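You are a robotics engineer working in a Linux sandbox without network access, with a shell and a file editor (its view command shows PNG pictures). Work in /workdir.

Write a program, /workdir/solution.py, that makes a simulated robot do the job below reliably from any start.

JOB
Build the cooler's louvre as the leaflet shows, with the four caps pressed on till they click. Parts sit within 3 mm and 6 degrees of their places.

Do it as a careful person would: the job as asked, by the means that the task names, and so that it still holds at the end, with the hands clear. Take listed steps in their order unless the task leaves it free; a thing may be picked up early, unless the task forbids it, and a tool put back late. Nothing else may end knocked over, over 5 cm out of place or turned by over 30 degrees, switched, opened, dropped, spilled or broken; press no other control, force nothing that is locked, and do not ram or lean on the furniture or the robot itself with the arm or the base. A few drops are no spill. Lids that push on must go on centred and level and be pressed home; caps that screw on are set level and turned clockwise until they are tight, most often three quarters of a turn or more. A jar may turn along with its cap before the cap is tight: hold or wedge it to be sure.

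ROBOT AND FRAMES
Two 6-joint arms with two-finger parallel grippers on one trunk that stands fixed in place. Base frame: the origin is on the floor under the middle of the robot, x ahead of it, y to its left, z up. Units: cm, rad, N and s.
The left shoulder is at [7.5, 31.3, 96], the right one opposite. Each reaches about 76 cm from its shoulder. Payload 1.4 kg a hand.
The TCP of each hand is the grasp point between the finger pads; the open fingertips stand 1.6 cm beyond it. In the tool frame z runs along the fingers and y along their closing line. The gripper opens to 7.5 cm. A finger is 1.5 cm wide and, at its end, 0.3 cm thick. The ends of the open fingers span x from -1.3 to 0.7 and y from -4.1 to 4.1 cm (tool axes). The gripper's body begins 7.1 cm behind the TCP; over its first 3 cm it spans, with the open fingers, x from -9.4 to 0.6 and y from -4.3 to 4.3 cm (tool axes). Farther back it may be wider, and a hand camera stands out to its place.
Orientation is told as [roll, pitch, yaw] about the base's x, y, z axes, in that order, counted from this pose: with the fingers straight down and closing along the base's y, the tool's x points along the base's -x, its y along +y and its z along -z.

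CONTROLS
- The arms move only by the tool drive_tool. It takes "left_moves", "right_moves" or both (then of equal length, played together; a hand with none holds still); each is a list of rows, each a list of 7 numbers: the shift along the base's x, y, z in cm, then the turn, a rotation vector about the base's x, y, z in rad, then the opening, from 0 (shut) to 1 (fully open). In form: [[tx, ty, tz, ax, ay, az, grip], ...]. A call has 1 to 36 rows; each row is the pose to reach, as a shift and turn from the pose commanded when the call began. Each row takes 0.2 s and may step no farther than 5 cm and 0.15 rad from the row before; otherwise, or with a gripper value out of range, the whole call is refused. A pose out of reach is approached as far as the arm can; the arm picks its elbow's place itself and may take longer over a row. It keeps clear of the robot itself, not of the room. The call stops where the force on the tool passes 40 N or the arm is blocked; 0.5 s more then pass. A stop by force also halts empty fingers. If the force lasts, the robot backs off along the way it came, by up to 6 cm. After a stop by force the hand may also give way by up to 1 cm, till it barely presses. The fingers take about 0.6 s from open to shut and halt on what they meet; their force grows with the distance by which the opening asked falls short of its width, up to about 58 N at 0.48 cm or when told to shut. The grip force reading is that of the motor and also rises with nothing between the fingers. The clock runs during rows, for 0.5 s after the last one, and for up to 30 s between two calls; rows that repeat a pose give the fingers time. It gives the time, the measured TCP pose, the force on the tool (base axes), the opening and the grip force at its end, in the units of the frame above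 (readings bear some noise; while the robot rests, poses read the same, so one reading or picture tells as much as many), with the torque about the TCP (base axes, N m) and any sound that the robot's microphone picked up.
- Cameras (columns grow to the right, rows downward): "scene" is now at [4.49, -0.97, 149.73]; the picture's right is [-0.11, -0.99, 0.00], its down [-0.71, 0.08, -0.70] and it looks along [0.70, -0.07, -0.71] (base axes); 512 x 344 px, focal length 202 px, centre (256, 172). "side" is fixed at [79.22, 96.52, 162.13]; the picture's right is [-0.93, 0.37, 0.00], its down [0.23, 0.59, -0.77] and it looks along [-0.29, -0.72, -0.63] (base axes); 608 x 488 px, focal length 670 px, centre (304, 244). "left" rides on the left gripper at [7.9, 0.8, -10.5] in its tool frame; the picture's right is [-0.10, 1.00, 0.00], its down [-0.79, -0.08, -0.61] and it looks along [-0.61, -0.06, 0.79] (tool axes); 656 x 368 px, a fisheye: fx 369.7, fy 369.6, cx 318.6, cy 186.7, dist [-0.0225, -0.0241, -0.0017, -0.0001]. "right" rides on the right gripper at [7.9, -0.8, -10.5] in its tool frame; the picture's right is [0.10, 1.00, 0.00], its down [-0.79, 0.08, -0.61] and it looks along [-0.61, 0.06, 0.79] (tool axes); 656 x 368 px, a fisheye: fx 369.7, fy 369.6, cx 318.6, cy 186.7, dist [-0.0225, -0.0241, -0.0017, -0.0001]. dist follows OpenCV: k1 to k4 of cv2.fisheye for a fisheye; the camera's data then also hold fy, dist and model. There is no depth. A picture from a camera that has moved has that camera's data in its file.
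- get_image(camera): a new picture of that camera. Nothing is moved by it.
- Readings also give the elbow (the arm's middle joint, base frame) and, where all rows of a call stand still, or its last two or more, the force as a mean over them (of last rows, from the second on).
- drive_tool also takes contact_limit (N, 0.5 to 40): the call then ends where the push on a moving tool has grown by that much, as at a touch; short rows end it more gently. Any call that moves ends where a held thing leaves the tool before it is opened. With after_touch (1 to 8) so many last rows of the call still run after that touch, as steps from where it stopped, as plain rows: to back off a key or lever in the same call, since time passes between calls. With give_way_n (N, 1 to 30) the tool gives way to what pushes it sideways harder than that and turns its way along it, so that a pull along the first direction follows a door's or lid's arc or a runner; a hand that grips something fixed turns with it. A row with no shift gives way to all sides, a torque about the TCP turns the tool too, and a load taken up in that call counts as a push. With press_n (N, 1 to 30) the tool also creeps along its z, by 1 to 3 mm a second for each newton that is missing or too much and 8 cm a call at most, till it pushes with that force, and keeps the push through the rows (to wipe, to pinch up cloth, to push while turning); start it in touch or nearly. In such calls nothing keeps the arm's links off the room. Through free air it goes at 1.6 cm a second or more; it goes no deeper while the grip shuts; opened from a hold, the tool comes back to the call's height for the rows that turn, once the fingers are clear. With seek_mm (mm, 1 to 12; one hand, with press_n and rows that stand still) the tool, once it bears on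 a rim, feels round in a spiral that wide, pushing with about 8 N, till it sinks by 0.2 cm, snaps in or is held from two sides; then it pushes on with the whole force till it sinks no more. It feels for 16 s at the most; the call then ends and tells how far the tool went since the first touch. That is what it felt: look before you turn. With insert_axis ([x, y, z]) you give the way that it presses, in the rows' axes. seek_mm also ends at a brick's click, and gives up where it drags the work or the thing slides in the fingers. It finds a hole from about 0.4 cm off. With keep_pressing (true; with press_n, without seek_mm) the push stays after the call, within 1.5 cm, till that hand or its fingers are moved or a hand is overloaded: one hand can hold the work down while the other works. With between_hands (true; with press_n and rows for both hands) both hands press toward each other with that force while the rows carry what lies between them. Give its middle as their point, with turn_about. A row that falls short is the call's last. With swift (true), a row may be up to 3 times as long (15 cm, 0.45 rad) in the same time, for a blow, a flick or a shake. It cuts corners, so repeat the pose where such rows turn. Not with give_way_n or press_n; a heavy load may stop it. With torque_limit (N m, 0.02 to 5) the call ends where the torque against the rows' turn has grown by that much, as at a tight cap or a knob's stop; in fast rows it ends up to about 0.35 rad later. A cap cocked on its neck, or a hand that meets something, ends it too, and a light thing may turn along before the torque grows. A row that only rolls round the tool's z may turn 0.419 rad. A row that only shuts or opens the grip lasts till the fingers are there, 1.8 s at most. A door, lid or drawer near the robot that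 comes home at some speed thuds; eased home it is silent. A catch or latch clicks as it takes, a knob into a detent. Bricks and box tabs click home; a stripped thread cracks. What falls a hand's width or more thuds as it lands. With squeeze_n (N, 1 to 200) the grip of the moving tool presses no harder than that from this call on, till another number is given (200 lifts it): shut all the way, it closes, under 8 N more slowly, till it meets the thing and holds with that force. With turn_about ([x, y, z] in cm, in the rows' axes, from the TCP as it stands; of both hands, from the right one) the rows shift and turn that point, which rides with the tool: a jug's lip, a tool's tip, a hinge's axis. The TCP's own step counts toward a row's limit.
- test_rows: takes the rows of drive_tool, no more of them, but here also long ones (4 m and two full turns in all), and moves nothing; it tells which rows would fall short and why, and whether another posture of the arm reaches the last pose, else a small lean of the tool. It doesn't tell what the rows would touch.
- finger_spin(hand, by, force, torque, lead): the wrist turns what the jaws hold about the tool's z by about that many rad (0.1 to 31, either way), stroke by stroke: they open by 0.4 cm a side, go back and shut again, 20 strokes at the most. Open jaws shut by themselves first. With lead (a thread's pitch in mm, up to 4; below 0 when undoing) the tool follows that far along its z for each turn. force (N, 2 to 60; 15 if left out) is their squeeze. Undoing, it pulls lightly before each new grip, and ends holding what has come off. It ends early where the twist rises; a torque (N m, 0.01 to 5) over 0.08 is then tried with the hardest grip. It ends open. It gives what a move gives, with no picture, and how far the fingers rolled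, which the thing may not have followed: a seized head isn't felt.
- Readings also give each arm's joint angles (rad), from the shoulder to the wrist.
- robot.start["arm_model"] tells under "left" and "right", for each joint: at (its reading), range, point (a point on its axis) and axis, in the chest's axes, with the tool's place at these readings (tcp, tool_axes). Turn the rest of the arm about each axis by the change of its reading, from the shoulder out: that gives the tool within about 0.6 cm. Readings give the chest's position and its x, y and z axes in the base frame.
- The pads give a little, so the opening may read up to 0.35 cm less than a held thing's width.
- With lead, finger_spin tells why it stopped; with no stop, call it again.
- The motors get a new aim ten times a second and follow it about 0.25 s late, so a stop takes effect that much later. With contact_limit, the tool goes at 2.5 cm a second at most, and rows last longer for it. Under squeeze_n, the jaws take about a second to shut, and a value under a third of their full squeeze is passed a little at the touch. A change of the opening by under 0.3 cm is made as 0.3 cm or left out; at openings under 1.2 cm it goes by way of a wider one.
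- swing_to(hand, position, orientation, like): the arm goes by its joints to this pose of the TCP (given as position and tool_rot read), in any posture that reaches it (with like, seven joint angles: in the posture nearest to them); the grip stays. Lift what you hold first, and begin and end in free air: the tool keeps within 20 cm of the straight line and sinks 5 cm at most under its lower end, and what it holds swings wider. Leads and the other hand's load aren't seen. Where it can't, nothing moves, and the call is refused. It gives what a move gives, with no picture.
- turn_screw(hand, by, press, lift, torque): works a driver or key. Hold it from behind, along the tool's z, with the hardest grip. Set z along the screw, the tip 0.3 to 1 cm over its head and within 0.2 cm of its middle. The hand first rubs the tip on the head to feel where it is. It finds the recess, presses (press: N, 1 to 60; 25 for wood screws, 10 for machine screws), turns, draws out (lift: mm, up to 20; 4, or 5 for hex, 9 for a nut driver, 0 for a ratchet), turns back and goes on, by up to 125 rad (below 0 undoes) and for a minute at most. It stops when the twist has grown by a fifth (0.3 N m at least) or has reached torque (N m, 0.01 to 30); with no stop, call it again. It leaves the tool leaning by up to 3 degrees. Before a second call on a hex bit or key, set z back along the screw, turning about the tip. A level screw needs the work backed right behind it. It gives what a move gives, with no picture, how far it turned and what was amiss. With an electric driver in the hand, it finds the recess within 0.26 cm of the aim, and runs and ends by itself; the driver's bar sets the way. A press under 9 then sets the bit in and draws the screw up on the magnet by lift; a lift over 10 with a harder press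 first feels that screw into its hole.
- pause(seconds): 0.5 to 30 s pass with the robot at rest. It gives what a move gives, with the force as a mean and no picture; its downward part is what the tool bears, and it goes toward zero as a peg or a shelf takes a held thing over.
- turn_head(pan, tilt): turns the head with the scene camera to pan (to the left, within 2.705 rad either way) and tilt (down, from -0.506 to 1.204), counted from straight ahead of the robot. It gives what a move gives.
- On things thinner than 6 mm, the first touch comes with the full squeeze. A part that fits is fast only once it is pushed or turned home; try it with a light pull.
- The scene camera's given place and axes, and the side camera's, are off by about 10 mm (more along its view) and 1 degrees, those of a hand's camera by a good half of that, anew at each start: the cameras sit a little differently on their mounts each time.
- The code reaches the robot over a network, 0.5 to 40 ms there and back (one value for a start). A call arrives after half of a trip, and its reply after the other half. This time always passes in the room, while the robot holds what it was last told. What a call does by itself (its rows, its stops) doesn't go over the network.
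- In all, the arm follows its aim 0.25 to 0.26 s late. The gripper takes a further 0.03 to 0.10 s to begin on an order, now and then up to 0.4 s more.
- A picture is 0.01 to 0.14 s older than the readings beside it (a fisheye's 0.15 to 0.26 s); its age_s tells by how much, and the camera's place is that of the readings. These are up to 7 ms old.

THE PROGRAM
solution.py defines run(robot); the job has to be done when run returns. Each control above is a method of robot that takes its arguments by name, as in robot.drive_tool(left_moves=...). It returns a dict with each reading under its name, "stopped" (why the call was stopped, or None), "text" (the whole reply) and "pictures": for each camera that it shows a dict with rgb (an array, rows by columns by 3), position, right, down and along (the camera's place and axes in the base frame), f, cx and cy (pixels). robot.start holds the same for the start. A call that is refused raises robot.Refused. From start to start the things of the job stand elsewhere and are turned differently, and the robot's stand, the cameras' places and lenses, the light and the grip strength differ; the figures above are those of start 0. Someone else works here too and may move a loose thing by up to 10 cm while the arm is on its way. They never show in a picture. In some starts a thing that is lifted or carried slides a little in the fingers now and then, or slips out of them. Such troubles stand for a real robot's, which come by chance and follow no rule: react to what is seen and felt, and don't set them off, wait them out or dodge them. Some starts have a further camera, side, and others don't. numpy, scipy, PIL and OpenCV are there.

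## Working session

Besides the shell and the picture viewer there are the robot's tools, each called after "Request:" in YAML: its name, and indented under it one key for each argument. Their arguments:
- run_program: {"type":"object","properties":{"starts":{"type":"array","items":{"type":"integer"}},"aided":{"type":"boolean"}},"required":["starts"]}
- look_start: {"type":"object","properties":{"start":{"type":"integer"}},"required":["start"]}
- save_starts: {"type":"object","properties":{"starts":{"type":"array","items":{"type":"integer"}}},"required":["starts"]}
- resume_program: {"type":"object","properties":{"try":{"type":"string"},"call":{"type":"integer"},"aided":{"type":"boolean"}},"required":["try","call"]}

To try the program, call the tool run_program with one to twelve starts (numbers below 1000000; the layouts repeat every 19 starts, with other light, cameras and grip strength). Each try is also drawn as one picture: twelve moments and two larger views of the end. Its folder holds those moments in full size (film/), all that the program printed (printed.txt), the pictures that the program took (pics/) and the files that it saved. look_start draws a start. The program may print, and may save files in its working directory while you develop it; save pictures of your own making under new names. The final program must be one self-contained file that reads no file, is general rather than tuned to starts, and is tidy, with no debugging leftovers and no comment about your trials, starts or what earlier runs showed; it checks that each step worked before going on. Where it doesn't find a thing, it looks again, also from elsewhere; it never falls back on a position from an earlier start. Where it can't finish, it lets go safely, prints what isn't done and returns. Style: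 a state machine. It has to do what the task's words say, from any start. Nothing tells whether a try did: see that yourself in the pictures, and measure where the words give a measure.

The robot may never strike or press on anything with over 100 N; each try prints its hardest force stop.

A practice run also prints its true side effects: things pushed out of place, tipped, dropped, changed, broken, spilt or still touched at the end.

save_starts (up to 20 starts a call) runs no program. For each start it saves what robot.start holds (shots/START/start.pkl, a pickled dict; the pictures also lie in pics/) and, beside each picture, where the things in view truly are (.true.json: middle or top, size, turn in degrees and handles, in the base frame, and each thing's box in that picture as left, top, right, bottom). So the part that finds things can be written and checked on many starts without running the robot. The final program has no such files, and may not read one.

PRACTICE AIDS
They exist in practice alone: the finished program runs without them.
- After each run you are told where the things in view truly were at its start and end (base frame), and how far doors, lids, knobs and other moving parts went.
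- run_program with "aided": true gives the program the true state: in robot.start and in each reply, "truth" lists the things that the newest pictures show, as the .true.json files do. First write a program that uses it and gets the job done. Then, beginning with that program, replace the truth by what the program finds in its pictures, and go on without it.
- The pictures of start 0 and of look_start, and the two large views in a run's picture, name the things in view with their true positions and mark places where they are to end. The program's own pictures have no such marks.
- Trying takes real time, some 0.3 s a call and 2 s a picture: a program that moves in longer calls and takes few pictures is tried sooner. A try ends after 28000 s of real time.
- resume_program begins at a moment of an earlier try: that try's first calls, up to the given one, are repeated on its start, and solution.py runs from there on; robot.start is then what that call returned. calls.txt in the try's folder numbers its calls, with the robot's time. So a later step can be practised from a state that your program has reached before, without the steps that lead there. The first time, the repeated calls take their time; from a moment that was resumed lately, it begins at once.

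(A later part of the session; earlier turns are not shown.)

```bash
cd /workdir; cat src/j_plan.py src/f_parts.py
```

```text
# ---------------------------------------------------------------- keeping clear

def finger_points():
    depths = np.r_[np.arange(1.6, -2.6, -0.5), np.arange(-3.0, -6.1, -0.6)]
    backs, thicks = (np.interp(-depths, -FINGER[:, 0], FINGER[:, k]) for k in (1, 2))
    return np.vstack([np.vstack([grid(np.linspace(back, FRONT, int((FRONT - back) / (0.7 if z > -3 else 1.4)) + 2), [0, thick], [z]),
                                 grid([FRONT], np.arange(0.6, thick, 0.6), [z])])
                      for z, back, thick in zip(depths, backs, thicks)])


FINGER_POINTS = finger_points()
CARRIAGE_POINTS = np.vstack([grid([FRONT], span(4.2, 0.7), [-5.9, -6.6, -7.3, -8.0]), grid([-0.3], span(4.2, 0.7), [-5.9])])
BODY_BALLS = np.vstack([grid(np.linspace(-8.6, -0.2, 5), np.linspace(-3.5, 3.5, 5), [-7.9, -9.4], [1.0]),
                        grid([-9.3, 0.5], [-4.2, 4.2], [-7.2], [0.2]), grid([-4.4], [0], [-12, -15, -18], [4.0]),
                        [(2.0, 0, -12.5, 1.5), (4.8, 0.4, -12.5, 1.5), (8.4, 0.8, -12.6, 1.85), (7.9, 0.8, -10.6, 1.0)]])
PARKING = (-25, 27, 99, 0)
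FAR = 4.0                               # distances beyond this are all alike
EASY, HARD = 2.5, 4.0                   # costs of a grip


def hand_balls(hand, width, loaded=False):
    """Balls (middle and radius, in the tool's axes) that make up a hand, and its load."""
    points = [(FINGER_POINTS + EY * width / 2) * [1, s, 1] for s in SIDES] + [CARRIAGE_POINTS]
    if loaded and hand.load:
        points.append(apply(hand.load.grip, hand.load.kind.skin))
    body = BODY_BALLS * [1, 1 if hand.side == "left" else -1, 1, 1]
    return np.vstack([body, np.pad(np.vstack(points), ((0, 0), (0, 1)))])


def clearance(world, tools, balls, skip=(), sunk=0.0):
    """For each pose of the tool, the least distance from its balls to the table (as if sunk) and what stands on it."""
    points, radii = apply(tools, balls[:, :3]), balls[:, 3]
    apart = np.minimum(points[..., 2] - world.table + sunk, world.bench.off_leaflet(points, world.table))
    for thing in world.things:
        if not thing.hand and thing not in skip:
            local, hull = apply(inv(thing.T), points), thing.kind.hull
            near = np.maximum(hull[0] - local, local - hull[-1]).max(-1) - radii < FAR
            if near.any():
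                apart[near] = np.minimum(apart[near], thing.kind.distance(local[near]))
    return np.minimum((apart - radii).min(-1), FAR)


def arm_balls(hand, joints, width):
    """Middles and radii of balls along a whole arm, for each row of joints."""
    balls = hand_balls(hand, width, True)
    balls = np.vstack([balls[:len(BODY_BALLS)], balls[len(BODY_BALLS)::5]])
    bones = hand.model.bones(hand.side, joints)
    along = np.concatenate([np.linspace(bones[:, k], bones[:, k + 1], n, axis=1) for k, n in enumerate((5, 7, 3))], 1)
    return np.concatenate([along, apply(hand.pose_at(joints), balls[:, :3])], 1), np.r_[np.full(15, 4.5), balls[:, 3]]


def arms_apart(hand, joints, width, other, other_joints):
    """For each row of joints, the distance to the other arm in any of its postures."""
    points, radii = arm_balls(hand, joints, width)
    others, other_radii = arm_balls(other, np.atleast_2d(other_joints), other.width)
    gaps = cdist(points.reshape(-1, 3), others.reshape(-1, 3)) - np.tile(other_radii, len(others))
    return (gaps.min(1).reshape(len(joints), -1) - radii).min(1)


def lookout(hand, heading, radius, height, tilt):
    """A pose by its heading (positive toward the other arm), radius, height and outward tilt."""
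    rot = about(2, heading * DEG * (1 if hand.side == "right" else -1))
    T = pose(BASES[hand.side] * [1, 1, 0] + rot @ [radius, 0, height], rot @ about(1, -tilt * DEG) @ DOWN)
    return hand.pose_at(inverse(hand.side, T)[0])


def route(world, hand, T, width):
    """Joint stations by which a hand gets to T with the most room, and by how much that room falls short."""
    def raised(T, rise, back):
        inward = unit((BASES[hand.side] - T[:3, 3]) * [1, 1, 0])
        return np.clip(hand.joints_for(shifted(T, rise * EZ + back * inward))[0], LOWEST + [0, 0, 0.3, 0.1, 0.1, 0.1], HIGHEST - 0.1)

    other, balls = world.other(hand), hand_balls(hand, width, True)
    start, goal = hand.T, hand.joints_for(T)[0]
    detours = [[]] + [[raised(end, rise, back) for end in ends]
                      for rise, back in ((4, 0), (8, 1), (13, 3), (8, 10), (16, 12)) for ends in ([T], [start], [start, T])]
    aside = hand.joints_for(lookout(hand, *PARKING))[0]
    detours += [[aside], [raised(start, 8, 10), aside, raised(T, 8, 10)]]
    best = -np.inf, []
    for via in detours:
        stations = np.array([hand.joints, *via, goal])
        joints = np.vstack([np.linspace(a, b, int(np.abs(b - a) @ [22, 22, 14, 9, 9, 6]) + 2) for a, b in zip(stations, stations[1:])])
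        tools = hand.pose_at(joints)
        room = np.min([clearance(world, tools, balls), arms_apart(hand, joints, width, other, other.joints) - 3.5,
                       off_trunk(forward(hand.side, joints))], axis=0)
        wanted = [room[k] - 0.3 + 0.25 * np.linalg.norm(tools[:, :3, 3] - tools[k, :3, 3], axis=1) for k in (0, -1)]
        spare = (room - np.minimum(np.minimum(*wanted), 2.5)).min()
        if spare > best[0] + 0.05:
            best = spare, via
        if spare >= 0:
            break
    return best[1], -best[0]


# ---------------------------------------------------------------- grips

class Grip:
    """A way to hold a thing: T is the tool's pose in its axes, with the fingers' lowest point at `tip`.

    width: the width held; opening: the opening on the way there;
    release: how high over its seat it is let go, or None if it can't be seated with this grip;
    way: the tool's shift, in its own axes, for each cm that it rises from the grip, at a slant from the vertical;
    dip: how much lower it aims as the fingers shut; lying: the thing's pose in the axes in which all this is told."""

    def __init__(self, tip, yaw, lean, tilt, width, opening, cost, release=0.0, slant=0.0, dip=0.0, lying=np.eye(4)):
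        rot = about(1, -tilt * DEG) @ DOWN
        ends = np.array([(FRONT, 0, 1.6), (-0.6, 0, 1.6), (-1.3, 0, 1.3)]) @ rot.T
        place = [-(rot @ [tilt / 85, 0, 1.6])[0], 0, -ends[:, 2].min()]
        self.T = inv(lying) @ pose(tip, about(2, yaw * DEG) @ about(0, lean * DEG)) @ pose(place, rot)
        self.width, self.opening, self.cost = width, opening, cost
        self.release, self.lean, self.dip = release, lean, dip
        self.way = (lying @ self.T)[:3, :3].T @ about(2, yaw * DEG) @ [0, -np.tan(slant * DEG), 1]


def turns(count):
    return np.array([level((0, 0, 0), 2 * np.pi * k / count) for k in range(count)])


def leaning_grip(x, lean, tilt, width, lying=np.eye(4)):
    """For a thing at the end of the arm's reach: one fingertip on the table beside it, the other high on its wall."""
    sin, cos = np.sin(abs(lean) * DEG), np.cos(lean * DEG)
    opening = (width + 0.35) * cos + 1.4 * sin + 0.35
    tip = (x, -np.sign(lean) * (width / 2 + 0.35 - opening / 2 * cos), 0.22 + opening / 2 * sin)
    return Grip(tip, 0, lean, tilt, width, opening, 3 + (lean / 10) ** 2 + abs(x) / 4, None, dip=0.55, lying=lying)


class Handling:
    """How a kind of thing is held and set in.

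    alike: the turns that leave it the same; above: how high over a grip the fingertips are free of it;
    entry: how high over its seat it is lined up; drop: how far it comes straight down to there;
    marks: its points that have to meet the seat, within the tolerance; slack: how far along it a grip may be off."""

    def __init__(self, grips, alike, above, entry, drop, marks, tolerance, slack=0.0):
        self.grips, self.alike, self.above, self.entry, self.drop = grips, alike, above, entry, drop
        self.marks, self.tolerance, self.slack = np.array(marks, float), tolerance, slack


HANDLING = {
    VANE: Handling([Grip((0, -back, 1.5), 90, 0, tilt, 0.3, 2.0, abs(tilt - 25) / 25 + abs(back - 2.6) / 2)
                    for back in (2.6, 3.6, -2.6) for tilt in range(-10, 51, 5)],
                   turns(2), 2.6, 2.7, 1.5, [(0, s * 6.6, 0) for s in SIDES], 0.06, slack=0.5),
    LINK_BAR: Handling([Grip((0, 0.2, 2.8), 90, 0, tilt, 1.9, 3.6, abs(tilt - 25) / 25) for tilt in range(-10, 51, 5)],
                       turns(2), 2.4, 1.1, 2.6, [(s * 9.8, 0, 0) for s in SIDES], 0.04),
    STRIP: Handling([Grip((x, 0, 0.25), 0, 0, tilt, 1.4, 3.0, abs(tilt) / 40 + abs(x) / 4, 0.5)
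                     for x in span(5.6, 1.4) for tilt in range(-30, 31, 10)] +
                    [Grip((x, s * 0.41, -0.09), 0, s * 35, tilt, 1.72, 2.7, 0.8 + abs(tilt) / 30 + abs(x) / 4, 1.2, s * 27, 0.15)
                     for x in span(5.6, 1.4) for s in SIDES for tilt in range(-30, 31, 10)],
                    np.vstack([turns(2), turns(2) @ pose(EZ, about(0, np.pi))]), 2.0, 2.5, 1.0, [(s * POST, 0, 0) for s in SIDES], 0.04, slack=0.2),
    CAP: Handling([Grip((0, 0, 0.45 + tilt / 250), 0, 0, tilt, 1.6, 3.2, abs(tilt - 20) / 25, 0.6)
                   for tilt in (*range(0, 50, 5), 48, 51, 54)] +
                  [leaning_grip(0.12, s * lean, tilt, 1.6) for s in SIDES for lean in (10, 20) for tilt in range(42, 61, 2)],
                  turns(72), 1.8, 1.5, 1.0, [(0, 0, 0)], 0.035)}


def bar_grips(places, height, width, lying, release):
    """Grips across a bar on the table, at these places along it."""
    return [leaning_grip(x, lean, tilt, width, lying) if lean else
            Grip((x, 0, height), 0, 0, tilt, width, width + 1.6, 1 + abs(tilt) / 40 + abs(x) / 4, release, lying=lying)
            for x in places for tilt in (-20, 0, 20, 35, 50) for lean in span(24 * (tilt < 30), 12)]


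ON_SIDE, ON_FACE = pose(rot=about(0, np.pi / 2)), pose(rot=about(1, np.pi / 2))
# For fallen things: further grips, and the angles from which they drop back into their right stance.
SPARE_GRIPS = {
    VANE: [Grip((1.7, y, z), s * 90, 0, tilt, 3.4, opening, 6 + z - opening + abs(tilt - 15) / 25, dip=max(z + 0.4, 0), lying=ON_FACE)
           for y in (2.6, -2.6) for z, opening in ((-0.7, 4.5), (0.0, 4.5), (0.1, 3.9)) for s in SIDES for tilt in (0, 15, 30, 45)],
    LINK_BAR: [Grip((0, y, -0.35), yaw, 0, tilt, 1.9, 3.6, 1 + abs(tilt) / 40, lying=ON_SIDE)
               for y, yaw, tilts in ((-3.35, -90, range(-40, 41, 5)), (-3.8, 90, range(20, 51, 10))) for tilt in tilts] +
              bar_grips([-8.4, -5.6, 5.6, 8.4], 0.3, 2.0, pose((0, 1.0, 0.6)) @ ON_SIDE, None),
    STRIP: bar_grips(span(11.6, 2.9), 0.25, 1.4, np.eye(4), 0.5) + bar_grips(span(11.6, 2.9), 0.7, 1.0, pose((0, 0.5, 0.7)) @ ON_SIDE, None)}
TIPPING = {VANE: (60, 95, 120), LINK_BAR: (14,), STRIP: (45,), CAP: ()}


class Place:
    """Where a thing can be set down: one of the frame's seats, or a spot to leave it for a while.
    Let go there, it comes to rest at the place `settled`."""

    def __init__(self, kind, T, seat=False, settled=None):
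        self.kind, self.T, self.seat, self.settled = kind, T, seat, settled or self

    def tipped(self, angle):
        """The place with the thing rolled about its pins or an edge of its foot; on its side, it stays so."""
        pivot, axis = (PIN * EZ, EY) if self.kind is VANE else (-np.sign(angle) * self.kind.hull[-1, 1] * EY, EX)
        T = self.T @ pose(pivot + (0 if self.seat else 0.2) * EZ, turn(axis * angle * DEG)) @ pose(-pivot)
        return Place(self.kind, T, self.seat, self if abs(angle) != 90 else Place(self.kind, shifted(T, -0.2 * EZ)))


def lying_at(place, things):
    return [thing for thing in things if gap(thing.T, place.T) < 2.2]


def stances(world, hand, kind, T, grips, skip, putting=None):
    """For each grip of a thing at T, to be taken or put there: the cost (inf where it can't be had) and its best turn."""
    alike = HANDLING[kind].alike
    costs = np.full((len(grips), len(alike)), np.inf)
    for grip, cost in zip(grips, costs):
        seating = putting is not None and putting.seat
        if seating and grip.release is None:
            continue
        tools = shifted(T @ alike @ grip.T, (grip.release if seating else 0) * EZ)
        joints, room = hand.joints_for(tools)
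        room = np.minimum(room, hand.joints_for(shifted(tools, 5 * EZ))[1] + 0.3)
        reaching = 2 * ramp(room, 3.0, 0.4) ** 2 + 4 * ramp(room, 0.7, 0.15) + 0.3 * (joints[:, 4:] ** 2).sum(1)
        from_above = (tools[:, 2, :3] @ unit(grip.way) > 0.64) | (putting is not None)
        able = np.nonzero((room > 0.15) & from_above)[0]
        able = able[::len(able) // 20 + 1]
        if len(able):
            balls = hand_balls(hand, grip.opening if putting is None else grip.width + 0.9)
            free = np.minimum(*(clearance(world, tools[able] @ pose(rise * grip.way), balls, skip) for rise in (0, 1.5)))
            cost[able] = np.where(free > 0.1, reaching[able] + 2 * ramp(free, 1.0, 0.1) ** 2, np.inf)
    return costs.min(1), alike[costs.argmin(1)]


class Move:
    """A hand takes a thing, turned by `taken` to suit the arm, with a grip, and carries it to a place."""

    def __init__(self, cost, hand, thing, grip, taken, place, sweeps=False):
        self.cost, self.hand, self.thing, self.grip, self.taken, self.place = cost, hand, thing, grip, taken, place
        self.sweeps, self.origin = sweeps, None


class Planner:
    """Finds the cheapest way to bring one of some things to a place, at once or by way of a spot."""

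    def __init__(self, world, shunned, fallen=None):
        self.world, self.shunned, self.fallen, self.known = world, shunned, fallen, {}
        self.grips = {kind: handling.grips + SPARE_GRIPS.get(kind, []) * bool(fallen) for kind, handling in HANDLING.items()}

    def stances(self, hand, what, putting=False):
        """`what` is a thing or a place."""
        key = hand, what, putting
            grips = self.grips[what.kind]
            skip = lying_at(what, self.world.all(what.kind)) if putting else [what]
            skip.append(self.fallen)
            self.known[key] = stances(self.world, hand, what.kind, what.T, grips, skip, what if putting else None)

    def costs(self, hand, kind):
        return np.array([grip.cost + 1.5 * self.shunned.count((hand, grip)) for grip in self.grips[kind]])

    def direct(self, thing, place):
        grips, moves = self.grips[thing.kind], []
        for hand in self.world.hands:
            taking, taken = self.stances(hand, thing)
            if np.isfinite(taking).any():
                costs = taking + self.stances(hand, place, True)[0] + self.costs(hand, thing.kind)
                n = np.argmin(costs)
                moves.append(Move(costs[n], hand, thing, grips[n], taken[n], place))
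        return cheapest(moves)

    def by_way_of(self, things, spots, places):
        """The first of two moves."""
        moves = []
        for spot in spots:
            first = cheapest(self.direct(thing, spot) for thing in things)
            second = first and cheapest(self.direct(spot.settled, place) for place in places)
            if second:
                first.cost += second.cost + (0.3 if spot.seat else 2)
                moves.append(first)
        return cheapest(moves)

    def sweeping(self, cap):
        """A move that takes a loose strip, to sweep a cap with, and puts it back."""
        grips, ways, moves = HANDLING[STRIP].grips, lanes(self.world, cap), []
        for strip in self.world.all(STRIP):
            for hand in self.world.hands * (not strip.seated):
                taking, taken = self.stances(hand, strip)
                stroke = best_stroke(self.world, hand, strip, cap, ways, np.array([grip.T for grip in grips]), taking + self.costs(hand, STRIP))
                if stroke:
                    moves.append(Move(stroke.cost, hand, strip, grips[stroke.hold], taken[stroke.hold], Place(STRIP, strip.T), True))
                    moves[-1].stroke = stroke  #D
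        return cheapest(moves)


def cheapest(moves):
    return min((move for move in moves if move and np.isfinite(move.cost)), key=lambda move: move.cost, default=None)


def elbow_room(world, kind, T, skip=()):
    """How far a thing at T would stand from the table's edge and from all else."""
    points = apply(T, kind.skin)
    if kind is CAP:
        points = T[:3, 3] + 0.8 * (turns(16)[:, :3, 0] + EZ / 2)
    return min(on_map(world.bench.inside, points).min(), on_map(world.bench.leaflet, points).min(),
               *(t.kind.distance(apply(inv(t.T), points)).min() for t in world.things if not t.hand and t not in skip))


def vacant(world, place, thing):
    """Whether no part but this one is in the way at a place."""
    points = apply(place.T, place.kind.skin)
    return all(other.kind.distance(apply(inv(other.T), points)).min() > 0.5
               for other in world.things if other.kind in HANDLING and other is not thing)


def rest_spots(world):
    return [Place(STRIP, rest.T @ pose([0, s * 2.7, STRIP.foot])) for rest in world.all(REST) for s in SIDES]


def table_spots(world, kind, most=14, skip=()):
    """Free places on the table between the arms, the roomiest first and well apart."""
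    rooms = {}
    for x, y, yaw in grid(np.arange(32, 62, 1.5), span(36, 2), [0] if kind is CAP else np.arange(4) * np.pi / 4):
        T = world.resting(kind, (x, y), yaw)
        room = elbow_room(world, kind, T, skip)
        if room > 2.0:
            rooms[Place(kind, T)] = min(room, 5.0) - abs(y) / 15 - abs(x - 44) / 15
    spots = []
    for spot in sorted(rooms, key=rooms.get, reverse=True):
        if len(spots) < most and all(np.linalg.norm(step_of(inv(spot.T) @ s.T) * [1, 1, 1, 6, 6, 6]) > 3.5 for s in spots):
            spots.append(spot)
    return spots


# ---------------------------------------------------------------- where to watch from

WATCH_TURNS = np.array([about(2, yaw * DEG) @ about(1, -tilt * DEG) @ about(2, roll * DEG) @ DOWN
                        for yaw, tilt, roll in grid(span(120, 15), np.arange(-20, 71, 10), span(90, 30))])
WATCH_BEARING = unit(np.array([-0.42, 0.0, 1.0]))       # in the tool's axes, between the picture's edge and the fingers


def sharpness(lines, axis, ends):
    """What cameras tell of a thing's place, by their lines of sight: much across its axis, less (ends) along it."""
    across = unit(np.cross(lines, axis))
    along = np.cross(unit(lines), across)
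    outer = across[..., None] * across[..., None, :] + ends * along[..., None] * along[..., None, :]
    return outer / (lines ** 2).sum(-1)[..., None, None]


def hidden(world, hand, tool, thing):
    """Whether other things hide much of a thing from a hand's camera, with the tool at that pose."""
    eye, points = apply(tool, hand.mount[:3, 3]), apply(thing.T, thing.kind.shape.core)
    return np.any([other.kind.shape.hides(apply(inv(other.T), eye), apply(inv(other.T), points), 0.1)
                   for other in world.things if other.kind.shape and other is not thing], 0).mean() > 0.3


def watching_pose(world, hand, points, work=None):
    """A pose from which a hand's camera sees the points well. If the other hand is to carry its load
    through the poses `work`: across that hand's line of sight, and clear of it."""
    middle, other = points.mean(0), world.other(hand)
    worker = work is not None and other
    busy = worker.joints_for(work)[0] if worker else other.joints
    tools = np.vstack([poses(middle - WATCH_TURNS @ (hand.mount[:3, 3] + distance * WATCH_BEARING), WATCH_TURNS)
                       for distance in (21, 25, 30, 36, 45, 55)] + [hand.T[None]])
    joints, room = hand.joints_for(tools)
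    eyes = apply(tools, hand.mount[None, :3, 3])[:, 0]
    worth = ramp(unit(eyes - middle)[:, 2], 0.15, 0.4) * np.exp(-0.1 * (joints[:, 4:] ** 2).sum(1)) * (room > 1.0)
    hiding = [(FRAME.shape, world.frame.T)]
    if worker:
        axis = (work[0] @ worker.load.grip)[:3, :3] @ worker.load.kind.axis
        told = sharpness(middle - eyes, axis, 0.4) + sharpness(middle - apply(work[0], worker.mount[:3, 3]), axis, 0.04)
        worth /= np.sqrt(np.diagonal(np.linalg.inv(told + 1e-7 * np.eye(3)), axis1=1, axis2=2) @ [1, 1, 0.3])
        hiding += [(shape, work[0] @ pose(EY * s * worker.width / 2)) for s, shape in zip(SIDES, FINGER_SHAPES)]
        hiding += [(CARRIAGE_SHAPE, work[0]), (BODY_SHAPE, work[0])]
    else:
        worth /= np.linalg.norm(middle - eyes, axis=1)
        hiding += [(t.kind.shape, t.T) for t in world.things
                   if t.kind in (STRIP, LINK_BAR) and t.kind.distance(apply(inv(t.T), middle[None]))[0] > 0.3]
    worth[-1] *= 1.15
    best, found, balls = 0.0, None, hand_balls(hand, FULL)
    for n in np.argsort(-worth)[:900]:
        if worth[n] <= best:
            break
        seen = apply(inv(tools[n] @ hand.mount), points)
        free = hand.first_view.free(hand.first_view.picture.project(seen)) & (seen[:, 2] > 1)
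        free &= (world.bench.off_leaflet(np.linspace(eyes[n], points, 20, endpoint=False), world.table) > 0).all(0)
        for shape, place in hiding:
            free &= ~shape.hides(apply(inv(place), eyes[n]), apply(inv(place), points), 0.0)
        if worth[n] * free.mean() ** 1.5 > best and clearance(world, tools[n:n + 1], balls)[0] > 3 \
                and arms_apart(hand, joints[n:n + 1], FULL, other, busy)[0] > 8 and route(world, hand, tools[n], FULL)[1] < 0.3:
            best, found = worth[n] * free.mean() ** 1.5, tools[n]
    return found


# ---------------------------------------------------------------- the parts (cm, each from the middle of its foot)

SIDES = (1, -1)
SLOTS = (np.arange(8) - 3.5) * 2.8      # the vanes' places along the frame
RAIL, RAIL_TOP = 7.5, 3.9               # the rails' middle lines, across the frame, and their height
POST, POST_TOP = 12.2, 6.1              # the posts' places along the rails, and their height
PIN = 2.6                               # the height of a vane's pins over its foot
HANG = 0.75                             # the height of a seated vane's foot in the frame
BOARD = 0.6                             # the jig's board under the frame
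TABLE_GUESS = 74.0                      # where the search for the frame begins
HALF_TURN = level((0, 0, 0), np.pi)


class Kind:
    """A sort of thing: shape and colour for pictures, boxes to keep clear of, and its foot's height at rest."""

    def __init__(self, name, shape, colour, boxes, foot):
        self.name, self.shape, self.colour, self.foot = name, shape, colour, foot
        boxes = np.sort(np.array(boxes, float), axis=1)
        self.middles, self.halves = boxes.mean(1), (boxes[:, 1] - boxes[:, 0]) / 2
        self.hull = box(boxes[:, 0].min(0), boxes[:, 1].max(0))
        self.axis = np.eye(3)[np.argmax(self.hull[-1] - self.hull[0])]
        self.sight_points = grid(*(a + (b - a) * np.array([0, 0.04, 0.15, 0.5, 0.85, 0.96, 1] if b - a > 6 else [0, 1])
                                   for a, b in zip(*self.hull[[0, -1]])))
        self.skin = np.vstack([grid(*(np.linspace(a, b, int((b - a) / 2.5) + 2) for a, b in zip(*ends)))
                               for ends in boxes])

    def distance(self, points):
        out = np.abs(points[:, None] - self.middles) - self.halves
        return (np.linalg.norm(np.maximum(out, 0), axis=2) + np.minimum(out.max(2), 0)).min(1)


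def frame_kind():
    blocks, rods = [], []
    boxes = [((-15.0, -9.8, -BOARD), (15.0, 9.8, 0.0))]
    for s in SIDES:
        blocks.append(box((-13.4, s * 6.8, 0), (13.4, s * 8.2, 3.1)))
        for a, b in zip(np.r_[-13.4, SLOTS + 0.31], np.r_[SLOTS - 0.31, 13.4]):
            first = [(a, RAIL_TOP)] if a == -13.4 else [(a, RAIL_TOP - 0.2), (a + 0.2, RAIL_TOP)]
            last = [(b, RAIL_TOP)] if b == 13.4 else [(b, RAIL_TOP - 0.2), (b - 0.2, RAIL_TOP)]
            blocks.append(prism([(a, 3.1), (b, 3.1)] + first + last, 1, s * 6.8, s * 8.2))
        blocks.append(box((s * 12.4, -6.8, 0), (s * 13.4, 6.8, 3.5)))
        rods += [((t * POST, s * RAIL, RAIL_TOP), (t * POST, s * RAIL, POST_TOP - 0.12), 0.275) for t in SIDES]
        boxes += [((-13.4, s * 6.8, 0), (13.4, s * 8.2, RAIL_TOP)), ((s * 12.4, -8.2, 0), (s * 13.4, 8.2, 3.5)),
                  ((-15.0, s * 8.2, 0), (15.0, s * 9.8, 1.1)), ((s * 13.4, -9.8, 0), (s * 15.0, 9.8, 1.1))]
        boxes += [((t * POST - 0.3, s * RAIL - 0.3, 0), (t * POST + 0.3, s * RAIL + 0.3, POST_TOP)) for t in SIDES]
    return Kind("frame", Shape(blocks, rods, pitch=0.25), "grey", boxes, BOARD)


def vane_kind():
    blocks = [box((-0.15, -6.62, 0), (0.15, 6.62, 1.8))]
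    blocks += [prism([(s * 0.7, 1.8), (s * 6.62, 1.8), (s * 6.62, 3.4), (s * 0.9, 3.4), (s * 0.7, 3.2)], 0, -0.15, 0.15)
               for s in SIDES]
    rods = [((0, s * 6.62, PIN), (0, s * 8.1, PIN), 0.27) for s in SIDES]
    boxes = [((-0.15, -6.6, 0), (0.15, 6.6, 3.4)), ((-0.25, -8.1, 2.35), (0.25, 8.1, 2.85))]
    return Kind("vane", Shape(blocks, rods, pitch=0.15), "cream", boxes, 0.6)


def link_kind():
    body, knob = ((-10.8, -0.6, 0), (10.8, 0.6, 2.0)), ((-0.95, -0.55, 2.0), (0.95, 0.55, 4.2))
    blocks = [box((-10.8, -0.6, 0.8), body[1]), box(*knob)]
    blocks += [box((a, -0.6, 0), (b, 0.6, 0.8)) for a, b in zip(np.r_[-10.8, SLOTS + 0.2], np.r_[SLOTS - 0.2, 10.8])]
    return Kind("link bar", Shape(blocks), "orange", [body, knob], 0.0)


def strip_kind():
    body = (-13.0, -0.7, 0), (13.0, 0.7, 1.0)
    shape = Shape([box((-12.985, -0.685, 0.015), (12.985, 0.685, 0.985))], rings=[((s * POST, 0, 1.0), EZ, 0.32) for s in SIDES], pitch=0.12)
    shape.core = grid(span(12, 1.0), [0.0], [0.5])
    return Kind("keeper strip", shape, "blue", [body], 1.2)


FRAME, VANE, LINK_BAR, STRIP = frame_kind(), vane_kind(), link_kind(), strip_kind()
CAP = Kind("cap", Shape([], [((0, 0, 0), (0, 0, 1.43), 0.8)], pitch=0.1), "black",
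           [((-0.75, -0.75, 0), (0.75, 0.75, 1.6))], 0.0)
LOUVRE = Kind("louvre", None, None, [((-13.4, -8.2, 0), (13.4, 8.2, 5.2))], BOARD)
STAND = Kind("vane stand", None, None, [((-11.5, -5.0, 0), (11.5, 5.0, 1.5))], 0.0)
REST = Kind("strip rest", None, None,
            [((s * 6.5, -4.5, 0), (s * 7.5, 4.5, 1.2)) for s in SIDES] + [((-7, -0.5, 0), (7, 0.5, 1.2))], 0.0)
TRUNK = Kind("robot's trunk", None, None, [((-20, -60, 60), (16.2, 60, 86.4)), ((-6, -6, 86), (6, 6, 150))] +
             [((0, s * 23.7, 86), (12.4, s * 36.3, 98.2)) for s in SIDES], 0.0)


# ---------------------------------------------------------------- the gripper (tool axes)

FULL = 7.5                              # the widest opening
# A finger's cross-sections: z, how far it reaches back along x, and its thickness.
FINGER = np.array([(1.6, -0.6, 0.15), (1.3, -1.3, 0.2), (-1.04, -2.94, 0.62), (-5.13, -5.8, 2.32), (-6.0, -6.4, 2.32)])
FRONT = 0.68
CAMERA = np.array([8.4, 0.0, -12.6])    # the middle of its housing
FINGER_SHAPES = [Shape([np.vstack([box((back, 0, z), (FRONT, s * thick, z)) for z, back, thick in sections])
                        for sections in (FINGER[:3], FINGER[2:])], pitch=9) for s in SIDES]
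CARRIAGE_SHAPE = Shape([box((-9.4, -6.2, -9.0), (0.75, 6.2, -5.9))], pitch=9)
BODY_SHAPE = Shape([], [((-4.4, 0, -8.0), (-4.4, 0, -22.0), 4.2), ((0, 0, -12.0), (9.0, 0, -10.5), 1.3)], pitch=9)


def finger_edges(width):
    """The edges of the fingers that their own camera sees plainly."""
    lines = [((FRONT, 0.2, 1.28), (FRONT, 0.58, -0.83), 16), ((FRONT, 0.72, -1.286), (FRONT, 2.066, -4.516), 24),
             ((FRONT, 0.045, 1.6), (FRONT, 0.1, 1.6), 2)]
    if width > 3:
        lines.append(((-1.7, 0.006, 0.76), (-4.783, 0.048, -3.72), 24))
    return Wire([((a + EY * width / 2) * [1, s, 1], (b + EY * width / 2) * [1, s, 1], n)
                 for a, b, n in lines for s in SIDES])
```

```bash
cd /workdir; cat src/h_world.py src/g_hand.py
```

```text
# ---------------------------------------------------------------- what is where

CAMERA_SIGMA = np.array([0.3, 0.3, 0.3, 0.012, 0.012, 0.012])
AT_REST = np.array([0.4, 0.4, 0.08, 0.006, 0.006, 0.02])
TUMBLED = np.array([0.4, 0.4, 0.4, 0.03, 0.03, 0.03])
ASKEW = np.array([0.5, 0.5, 0.2, 0.015, 0.04, 0.04])
IN_HAND = np.array([0.15, 0.15, 0.15, 0.03, 0.03, 0.03])
LET_GO = np.array([0.1, 0.1, 0.15, 0.015, 0.03, 0.01])
CAP_IN_HAND = np.array([0.15, 0.15, 0.15, 0.012, 0.012, 0.012])
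ROUND = np.array([1, 1, 1, 1, 1, 1e-3])                                       # a cap's turn doesn't matter
LANDMARK = {FRAME: 1.0, VANE: 0.2, LINK_BAR: 0.3, STRIP: 0.5, CAP: 0.3}       # how far a seated part is trusted


class Thing:
    """T is its pose; while a hand holds it, grip is its pose in the tool's axes. A fallen one may lie anyhow."""

    def __init__(self, kind, T, place=None):
        self.kind, self._T, self.place = kind, T, place
        self.hand = self.grip = None
        self.misses, self.fallen = 0, False

    @property
    def T(self):
        return self.hand.T @ self.grip if self.hand else self._T

    @T.setter
    def T(self, T):
        if self.hand:
            self.grip = inv(self.hand.T) @ T
        self._T = T

    @property
    def seated(self):
        return getattr(self.place, "seat", False)

    def held_by(self, hand):
        T = self.T
        if self.hand:
            self.hand.load = None
        self.hand = hand
        if hand:
            hand.load = self
        self.T = T


class Observation:
    """Fits the frame and the loose things (thing: sigma) to pictures that were taken together."""

    def __init__(self, world, views, loose, anchored=True, wide=1.0):
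        self.world, self.views, self.loose = world, views, list(loose)
        self.shown = [t for t in world.things if t.kind.shape] + [t for t in loose if t not in world.things]
        self.poses = {thing: thing.T for thing in self.shown}
        self.landmarks = [t for t in self.shown if t is world.frame or t.seated and t not in loose]
        self.tools = {hand: hand.T for hand in world.hands}
        doubts = [sigma * (ROUND if thing.kind is CAP else 1) for thing, sigma in loose.items()]
        self.sigma = np.concatenate([CAMERA_SIGMA * wide] * len(views) + doubts)
        x = np.zeros(len(self.sigma))
        self.anchors = set()
        for n in range(len(views) if anchored and world.frame else 0):
            x = self._anchor(x, n)
        self.fit, self.plainness = None, -np.inf
        self._try(self._homed(x, 0))
        for attempt in range(6 * bool(loose)):
            self._try(self._homed(x, attempt) if attempt else x)
            if all(quality > 0.7 or points < 25 for quality, points in (self.seen(t, [v]) for t in loose for v in views)):
                break
        for n, thing in enumerate(self.loose, len(views)):
            shift = self._lengthwise(thing) if len(views) > 1 and thing.kind is not CAP else 0
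            if np.linalg.norm(shift) > 0.12:
                x = self.fit.x.copy()
                x[6 * n:6 * n + 3] += shift
                self.sigma[6 * n:6 * n + 3] += 2 * np.abs(shift)
                self._try(x, 0.0)
        self.x = self.fit.x

    def _homed(self, x, seed):
        """x with each loose thing brought roughly onto the pictures; with a seed, from a chance pose near its own."""
        for n, thing in enumerate(self.loose, len(self.views)):
            sigma, used = self._block(n), {(view, thing) for view in self.views}
            if not (self.anchors or thing.hand):
                sigma[6 * n:6 * n + 6] = np.hypot(sigma[6 * n:6 * n + 6], self.sigma[:6])
            if seed:
                x, sigma = x + sigma * np.random.default_rng(seed).standard_normal(len(x)), 0.5 * sigma
            x = home_in(lambda y: self.scene(y, used), x, sigma, 1500 if seed else 4000)
        return x

    def _try(self, x, gain=0.03):
        """Fits from x on; the new fit is kept if the loose things show more plainly by it."""
        before, used = self.fit, self.anchors | {(view, thing) for view in self.views for thing in self.loose}
        self.fit = Fit(lambda y: self.scene(y, used), self.sigma, x)
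        strain = ((self.fit.x / self.sigma)[6 * len(self.views):] ** 2).sum()
        plainness = sum(self.seen(thing)[0] + 0.3 * self.colour(thing) for thing in self.loose) - 0.004 * strain
        self.tries = getattr(self, "tries", []) + [(plainness, self.fit.x)]  #D
        if plainness > self.plainness + gain:
            self.plainness = plainness
        else:
            self.fit = before

    def _lengthwise(self, thing):
        """How far along its length a long thing lies from its fit, as told by its ends."""
        shifts = span(1.8, 0.04)
        score = sum(sight.ends_score(self.fit.sights, thing.kind.axis, shifts) for sight in self.sights_of(thing))
        plain = score.max() > 1.15 * score[len(shifts) // 2] + 6
        return plain * shifts[np.argmax(score)] * thing.kind.axis

    def sights_of(self, thing):
        return [sight for sight in self.fit.sights if sight.used and sight.key[1] is thing]

    def _block(self, n):
        return self.sigma * (np.arange(len(self.sigma)) // 6 == n)

    def _anchor(self, x, n):
        """Sets one camera by the frame and what sits in it, if enough of them shows."""
        used = {(self.views[n], thing) for thing in self.landmarks}
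        sights = self.scene(x, used)
        if sum(len(sight.outline(sights)[0]) for sight in sights if sight.used) < 90:
            return x
        block = np.eye(len(x))[6 * n:6 * n + 6]
        rest, best = x - block.T @ block @ x, None
        for scale in (1, 3):
            found = home_in(lambda y: self.scene(y, used), x, self._block(n) * scale, 4000 * scale)
            fit = Fit(lambda y: self.scene(rest + y @ block, used), self.sigma[:6] * scale, block @ found, (5, 4, 3))
            best = max(fit, best or fit, key=lambda fit: fit.quality)
            if best.quality > 0.58:
                break
        if best.quality < 0.42:
            return x
        self.anchors |= used
        return rest + best.x @ block

    def tool(self, view, x=None):
        n = self.views.index(view)
        return view.tool @ nudge((self.x if x is None else x)[6 * n:6 * n + 6])

    def pose(self, thing, x=None):
        x = self.x if x is None else x
        T = self.poses[thing]
        for view in self.views:
            if thing.hand is view.hand:
                T = self.tool(view, x) @ thing.grip
        if thing in self.loose:
            n, pivot = len(self.views) + self.loose.index(thing), 0.75 * thing.kind.hull[-1, 2] * EZ
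            T = T @ pose(pivot) @ nudge(x[6 * n:6 * n + 6]) @ pose(-pivot)
        return T

    def scene(self, x, used):
        sights = []
        placed = {thing: self.pose(thing, x) for thing in self.shown}
        tools = {**self.tools, **{view.hand: self.tool(view, x) for view in self.views}}
        for view in self.views:
            back = inv(self.tool(view, x) @ view.hand.mount)
            for thing, T in placed.items():
                look = (None, LANDMARK[thing.kind]) if thing in self.landmarks else (thing.kind.colour, 1.0)
                sights.append(Sight(view.picture, thing.kind.shape, back @ T, (view, thing) in used, 0.03, *look))
                sights[-1].key = view, thing
            sights += view.gripper()
            other = self.world.other(view.hand)
            if view.joints is view.hand.joints:
                sights += gripper_sights(view.picture, back @ tools[other], other.width)
                sights.append(Sight(view.picture, BODY_SHAPE, back @ tools[other], False, 0.2))
        return sights

    def seen(self, thing, views=None):
        """The share of a thing's visible edges that were found, and how many edge points are visible."""
        pick = [getattr(s, "key", None) in [(view, thing) for view in views or self.views] for s in self.fit.sights]
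        count = self.fit.count[pick].sum()
        return self.fit.match[pick] @ self.fit.count[pick] / max(count, 1), count

    def colour(self, thing, halo=0.0):
        """How well the thing's inside shows its colour; with halo, a ring of that radius about its middle."""
        values = [[]]
        for sight in self.sights_of(thing):
            points = sight.shape.core
            if halo:
                middle = points.mean(0)
                points = Shape.circle(middle, inv(sight.T)[:3, 3] - middle, halo, np.arange(24) * np.pi / 12)[0]
            points = points[sight.in_view(points, self.fit.sights)]
            if len(points):
                values.append(sight.picture.sample(sight.picture.likeness(thing.kind.colour), sight.pixels(points)))
        values = np.concatenate(values)
        return values.mean() if len(values) else 0.0

    def shows(self, thing):
        """Whether the thing is plainly there where it was fitted: by edges and colour, or, as colours
        tell little in shade, by its edges alone if it was expected there."""
        (quality, points), colour = self.seen(thing), self.colour(thing)
        plain = quality > 0.45 and colour - (2.5 * self.colour(thing, 1.8) if thing.kind is CAP else 0) > 0.4
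        expected = quality > 0.55 and thing in self.world.things and (thing.kind is not CAP or colour > 0.4)
        return points > 25 and (plain or expected)

    def adopt(self, things=None):
        """Takes the fitted poses as the truth about the hands and these things."""
        found = {thing: self.pose(thing) for thing in (self.loose if things is None else things)}
        for n, view in enumerate(self.views):
            hand, T = view.hand, self.tool(view)
            if self.seen(self.world.frame, [view])[1] > 150 and self.seen(self.world.frame, [view])[0] > 0.45:
                hand.model.learn(hand.side, view.joints, T, self.fit.covariance[6 * n:6 * n + 6, 6 * n:6 * n + 6])
            if view.joints is hand.joints:
                hand.residual = inv(hand.pose_at(hand.joints)) @ T
        for thing, T in found.items():
            thing.T = T


class World:
    def __init__(self, robot):
        model = ArmModel()
        self.hands = [Hand(robot, side, model) for side in ("left", "right")]
        self.things, self.lost, self.frame, self.bench = [], [], None, None

    @property
    def table(self):
        return self.frame.T[2, 3] - BOARD

    def all(self, kind):
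        return [thing for thing in self.things if thing.kind is kind]

    def forget(self, thing):
        """Strikes out a thing that is not where it was thought to be."""
        thing.held_by(None)
        self.things.remove(thing)
        self.lost.append(thing)

    def other(self, hand):
        return self.hands[hand is self.hands[0]]

    def resting(self, kind, place, yaw):
        return level([place[0], place[1], self.table + kind.foot], yaw)


# ---------------------------------------------------------------- an arm with its gripper and camera

RUN_UP = np.array([0.022, 0.03, 0.024, -0.034, -0.034, 0.026])       # more than friction and backlash take up
# A way's last rows: the share of the run-up still to go, and the share of the descent made.
ENDING = np.array([[1, 1, 0.65, 0.35, 0.15, 0.04, 0, 0, 0, 0, 0, 0], [0, 0, 0, 0, 0.1, 0.25, 0.45, 0.65, 0.8, 0.92, 1, 1]])
STIFFNESS = np.array([80.0, 80.0, 80.0, 15.0, 15.0, 15.0])           # N m per radian


class Trouble(Exception):
    """A step did not work."""


class Lost(Trouble):
    """A thing is not where it was thought to be."""

    def __init__(self, thing, what):
        super().__init__(f"the {thing.kind.name} {what}")
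        self.thing = thing


def off_trunk(T):
    """The room between the hand's camera and the robot's trunk, for poses of the tool as they are read."""
    return TRUNK.distance(apply(T, CAMERA[None]).reshape(-1, 3)).reshape(T.shape[:-2]) - 2.3


class ArmModel:
    """How the true arms depart from their readings, learnt from sightings of the frame.

    For each arm: six joint offsets, two sags and a shift; for both: the trunk's shift and turn."""

    MEAN = [0, 0.003, -0.015, 0.02, 0, 0, 0.008, 0.003, 0, 0, 0]
    SIGMA = [0.015, 0.012, 0.02, 0.03, 0.03, 0.06, 0.008, 0.01, 0.25, 0.25, 0.25]
    PLAY = np.array([0.15, 0.15, 0.15, 0.008, 0.008, 0.008])         # what the model leaves over

    def __init__(self):
        self.x = np.r_[self.MEAN, self.MEAN, np.zeros(4)]
        self.doubt = np.diag(np.r_[self.SIGMA, self.SIGMA, 4, 4, 2, 0.06] ** 2)

    @staticmethod
    def _terms(side, joints, x):
        own = x[:11] if side == "left" else x[11:22]
        lean = np.sin(np.cumsum(joints[..., 1:4], -1))
        offsets = own[:6] + 0 * joints
        offsets[..., 1] += own[6] * (lean @ [1.0, 0.7, 0.2] - 1.2)
        offsets[..., 3] += own[7] * lean[..., 2]
        return offsets, level(x[22:25] + own[8:], x[25])

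    def pose_at(self, side, joints, x=None):
        """The tool's true poses for these readings of the joints."""
        offsets, trunk = self._terms(side, joints, self.x if x is None else x)
        return trunk @ forward(side, joints + offsets)

    def bones(self, side, joints):
        offsets, trunk = self._terms(side, joints, self.x)
        return apply(trunk, skeleton(side, joints + offsets))

    def joints_for(self, side, T):
        """The joints' readings for true poses, and the room to spare in cm (negative out of reach)."""
        joints, spare = inverse(side, inv(self._terms(side, np.zeros(6), self.x)[1]) @ T)
        joints = joints - self._terms(side, joints, self.x)[0]
        room = np.minimum(joints - LOWEST, HIGHEST - joints)[..., [0, 1, 3, 4, 5]].min(-1)
        room = np.minimum(room, CAMERA_SWING + joints[..., 4] * np.sin(joints[..., 5]))
        return joints, np.min([spare, 25 * (room - 0.04), off_trunk(forward(side, joints)) - 0.8], axis=0)

    def learn(self, side, joints, T, covariance):
        """Takes in that the tool truly stood at T at these readings."""
        x = self.x
        for _ in range(2):
            back = inv(self.pose_at(side, joints, x))
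            rates = np.array([step_of(back @ self.pose_at(side, joints, x + 1e-5 * e)) for e in np.eye(len(x))]).T / 1e-5
            spread = rates @ self.doubt @ rates.T + covariance + np.diag(self.PLAY ** 2)
            gain = self.doubt @ rates.T @ np.linalg.inv(spread)
            x = self.x + gain @ (step_of(back @ T) + rates @ (x - self.x))
        self.x = x
        self.doubt += np.diag((0.02 * np.r_[self.SIGMA, self.SIGMA, np.zeros(4)]) ** 2) - gain @ rates @ self.doubt


def gripper_sights(picture, T, width):
    """A gripper as things that hide, with T the tool's pose in the camera's axes."""
    fingers = [Sight(picture, shape, T @ pose(EY * s * width / 2), False, 0.1) for s, shape in zip(SIDES, FINGER_SHAPES)]
    return fingers + [Sight(picture, CARRIAGE_SHAPE, T, False, 0.1)]


class View:
    """A picture with the joints, the tool's pose and the opening that go with it."""

    def __init__(self, hand, data):
        self.hand, self.picture = hand, Picture(data)
        self.joints, self.tool, self.width = hand.joints, hand.T, hand.width
        self._free = None

    @property
    def camera(self):
        return self.tool @ self.hand.mount

    def gripper(self):
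        """The camera's own gripper, as things that hide."""
        return gripper_sights(self.picture, inv(self.hand.mount), self.width)

    def beside(self, sights, margin):
        """For each pixel, 1 if it lies beside these shapes, else 0."""
        size = self.picture.size
        rays = 200 * self.picture.rays(grid(np.arange(1.5, size[1], 4), np.arange(1.5, size[0], 4))[:, ::-1])
        clear = np.prod([np.ones(len(rays))] + [~sight.hides(rays, margin) for sight in sights], 0)
        return cv2.resize(np.float32(clear).reshape(size[::-1] // 4), None, fx=4, fy=4)

    def free(self, pixels):
        """Whether pixels lie in the picture and beside the gripper."""
        if self._free is None:
            self._free = self.beside(self.gripper(), 0.2)
        return (self.picture.sample(self._free, pixels) > 0.99) & self.picture.inside(pixels)


class Hand:
    """T is the tool's true pose as best known; aim is the pose that the robot was last told;
    clicked: whether the last catch that was heard took, rather than let go."""

    def __init__(self, robot, side, model):
        self.robot, self.side, self.model = robot, side, model
        self.residual, self.lag = np.eye(4), np.zeros(6)
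        self.opening, self.load, self.parked, self.clicked = FULL, None, False, False
        self.take(robot.start)
        self.aim = self.read
        data = robot.start["pictures"][side]
        axes = Rotation.from_matrix(np.transpose([data["right"], data["down"], data["along"]])).as_matrix()
        self.mount = inv(self.read) @ pose(data["position"], axes)
        self.first_view = View(self, data)

    def take(self, reply):
        def reading(name):
            return np.array(reply[f"{self.side}_{name}"])

        self.reply = reply
        self.read = pose(reading("position"), Rotation.from_euler("xyz", reading("tool_rot")).as_matrix() @ DOWN)
        self.joints = inverse(self.side, self.read)[0]
        self.width = float(reading("width"))
        self.force = reading("mean force" if f"{self.side}_mean force" in reply else "wrist_force")  #D
        for sound in re.findall("snap|click|pop", str(reply.get("heard"))):
            self.clicked = sound != "pop"

    # ------------------------------------------------------------ readings against truth

    def pose_at(self, joints):
        return self.model.pose_at(self.side, joints)

    def joints_for(self, T):
        return self.model.joints_for(self.side, T)

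    @property
    def T(self):
        return self.pose_at(self.joints) @ self.residual

    def calibrate(self, views):
        """Finds the camera's place on the hand from the fingers' edges."""
        wires = [finger_edges(view.width) for view in views]

        def scene(x):
            return [Sight(view.picture, wire, inv(self.mount @ nudge(x))) for view, wire in zip(views, wires)]

        x = np.zeros(6)
        for steps, blur in ((((1.6, 0.16), (1.2, 0.12), (2.4, 0.4)), 3.0), (((0.3, 0.05), (0.2, 0.04), (0.6, 0.15)), 0.8)):
            offsets = grid(*(span(*s) for s in steps), [0], [0], [0])
            x = x + offsets[np.argmax(search(scene, x, offsets, blur))]
        fit = Fit(scene, [0.6, 0.6, 1.0, 0.008, 0.008, 0.008], x, reaches=(6, 5, 4, 3, 2, 2))
        if fit.quality > 0.35:
            self.mount = self.mount @ nudge(fit.x)
        return fit.quality

    # ------------------------------------------------------------ pictures

    def view(self):
        return View(self, self.robot.get_image(camera=self.side)["pictures"][self.side])

    # ------------------------------------------------------------ moving

    def play(self, rows, openings=None, **options):
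        """Sends poses as rows; False if the robot stopped short."""
        openings = np.broadcast_to(self.opening if openings is None else openings, len(rows))
        for first in range(0, len(rows), 36):
            part = slice(first, first + 36)
            moves = [[*change(self.aim, T).tolist(), float(w / FULL)] for T, w in zip(rows[part], openings[part])]
            self.take(self.robot.drive_tool(**{f"{self.side}_moves": moves}, **options))
            self.aim, self.opening = rows[part][-1], float(openings[part][-1])
            short = re.search(r"row (\d+): .*short by ([\d.]+) cm and ([\d.]+) rad", self.reply["text"])
            if short or self.reply["stopped"]: note("STOP", self.side, self.reply["stopped"], short and short[0])  #D
            if self.reply["stopped"]:
                self.aim = self.read
                if self.load and "left the tool" in self.reply["stopped"]:
                    raise Lost(self.load, "slipped out of the fingers")
                return False
            if short:
                row = rows[part][int(short[1]) - 1]
                toward = unit(change(row, self.read).reshape(2, 3))
                self.aim = changed(row, np.r_[toward[0] * float(short[2]), toward[1] * float(short[3])])
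                return False
        return True

    def _aim_for(self, T):
        """The joints to ask for, so that the tool truly comes to rest at T."""
        read = forward(self.side, self.joints_for(T @ inv(self.residual))[0])
        return np.clip(inverse(self.side, changed(read, self.lag), 0.13)[0], LOWEST + 0.01, HIGHEST - 0.01)

    def _rows(self, stations, pace):
        """Rows from the present aim through joint stations, easing in and out, pace cm a row at most."""
        stations = np.vstack([inverse(self.side, self.aim)[0], stations])
        dense = np.vstack([np.linspace(a, b, 12, endpoint=False) for a, b in zip(stations, stations[1:])] + [stations[-1]])
        T = forward(self.side, dense)
        steps = np.maximum(np.linalg.norm(np.diff(T[:, :3, 3], axis=0), axis=1),
                           25 * np.linalg.norm(np.diff(T[:, :3, :3], axis=0), axis=(1, 2))) + 1e-6
        way = np.r_[0, np.cumsum(steps)]
        count = int(way[-1] / pace) + 1
        speed = np.minimum(1, (np.minimum(np.arange(count + 2), np.arange(count + 2)[::-1]) + 1) / 2.5)
        marks = np.cumsum(speed) / speed.sum() * way[-1]
        return np.array([np.interp(marks, way, column) for column in dense.T]).T

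    def settle(self, T, via=(), opening=None, drop=0.0):
        """Goes to T by way of joint stations, the last `drop` cm straight down. Every joint ends its way in
        the same sense each time, so that friction and backlash leave the same lag, which is allowed for.
        An arm that is blocked goes back the way it came; the result is then False."""
        top, goal = self._aim_for(shifted(T, drop * EZ)), self._aim_for(T)
        if drop and self.T[2, 3] < T[2, 3] + drop - 0.3:
            via = [top]
        behind, down = ENDING[:, :None if drop else 7]
        ending = np.clip(top - np.outer(behind, RUN_UP) + np.outer(down, goal - top), LOWEST + 0.005, HIGHEST - 0.005)
        way = np.vstack([self.joints, self._rows([*via, ending[0]], 4.0), ending[1:]])
        done = self.play(forward(self.side, way[1:]), opening)
        if not done and (self.reply["stopped"] or "would meet" in self.reply["text"]):
            reached = np.argmin(np.linalg.norm(way - self.joints, axis=1))
            self.play(forward(self.side, self._rows(way[max(reached - 1, 0)::-1], 3.0)))
            return False
        lag = change(self.read, self.aim)
        if done and np.linalg.norm(lag[:3]) < 1.6:
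            news = lag - self.lag
            self.lag = self.lag + news * (1.0 if np.linalg.norm(news[:3]) > 0.45 else 0.45)
        return True

    def home(self, T, points, tolerance, drop):
        """Settles at T again and again, till the readings put the points (tool axes) close enough."""
        for attempt in range(8):
            if not (self.settle(T, drop=drop) or self.settle(T, drop=drop)):
                raise Trouble(f"the {self.side} hand is blocked")
            miss = np.abs(apply(self.T, points) - apply(T, points)).max(0)
            if miss[:2].max() < tolerance * (1 + attempt / 8) and miss[2] < 0.18:
                break
        note("home", attempt + 1, miss)  #D

    def press(self, force):
        """Asks each joint for as much more as it gives under that downward force (N)."""
        joints = inverse(self.side, self.aim)[0]
        more = jacobian(self.side, self.joints)[:, 2] * -force / 100 / STIFFNESS
        count = int(abs(force) / 2.5) + 1
        return self.play(forward(self.side, joints + np.outer(np.minimum(np.arange(1, count + 3) / count, 1), more)))

    def slide(self, T, pace=0.5, opening=None):
        """Goes to T in a straight line."""
        start = self.aim
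        step = change(start, forward(self.side, self._aim_for(T)))
        count = int(max(np.linalg.norm(step[:3]), 30 * np.linalg.norm(step[3:])) / pace) + 1
        return self.play([changed(start, step * min(1, k / count)) for k in range(1, count + 2)], opening)

    def follow(self, T):
        """Goes straight to T in short steps, each allowing for the lag that the last one left; False if it is held up."""
        start, step = self.T, change(self.T, T)
        count = int(np.linalg.norm(step[:3]) / 0.7) + 1
        for k in range(1, count + 1):
            if not self.slide(changed(start, step * k / count), 0.3) or gap(self.read, self.aim) > 2.5:
                return False
            self.lag = change(self.read, self.aim)
        return True

    def grip(self, opening, **options):
        return self.play([self.aim] * 2, opening, **options)
```

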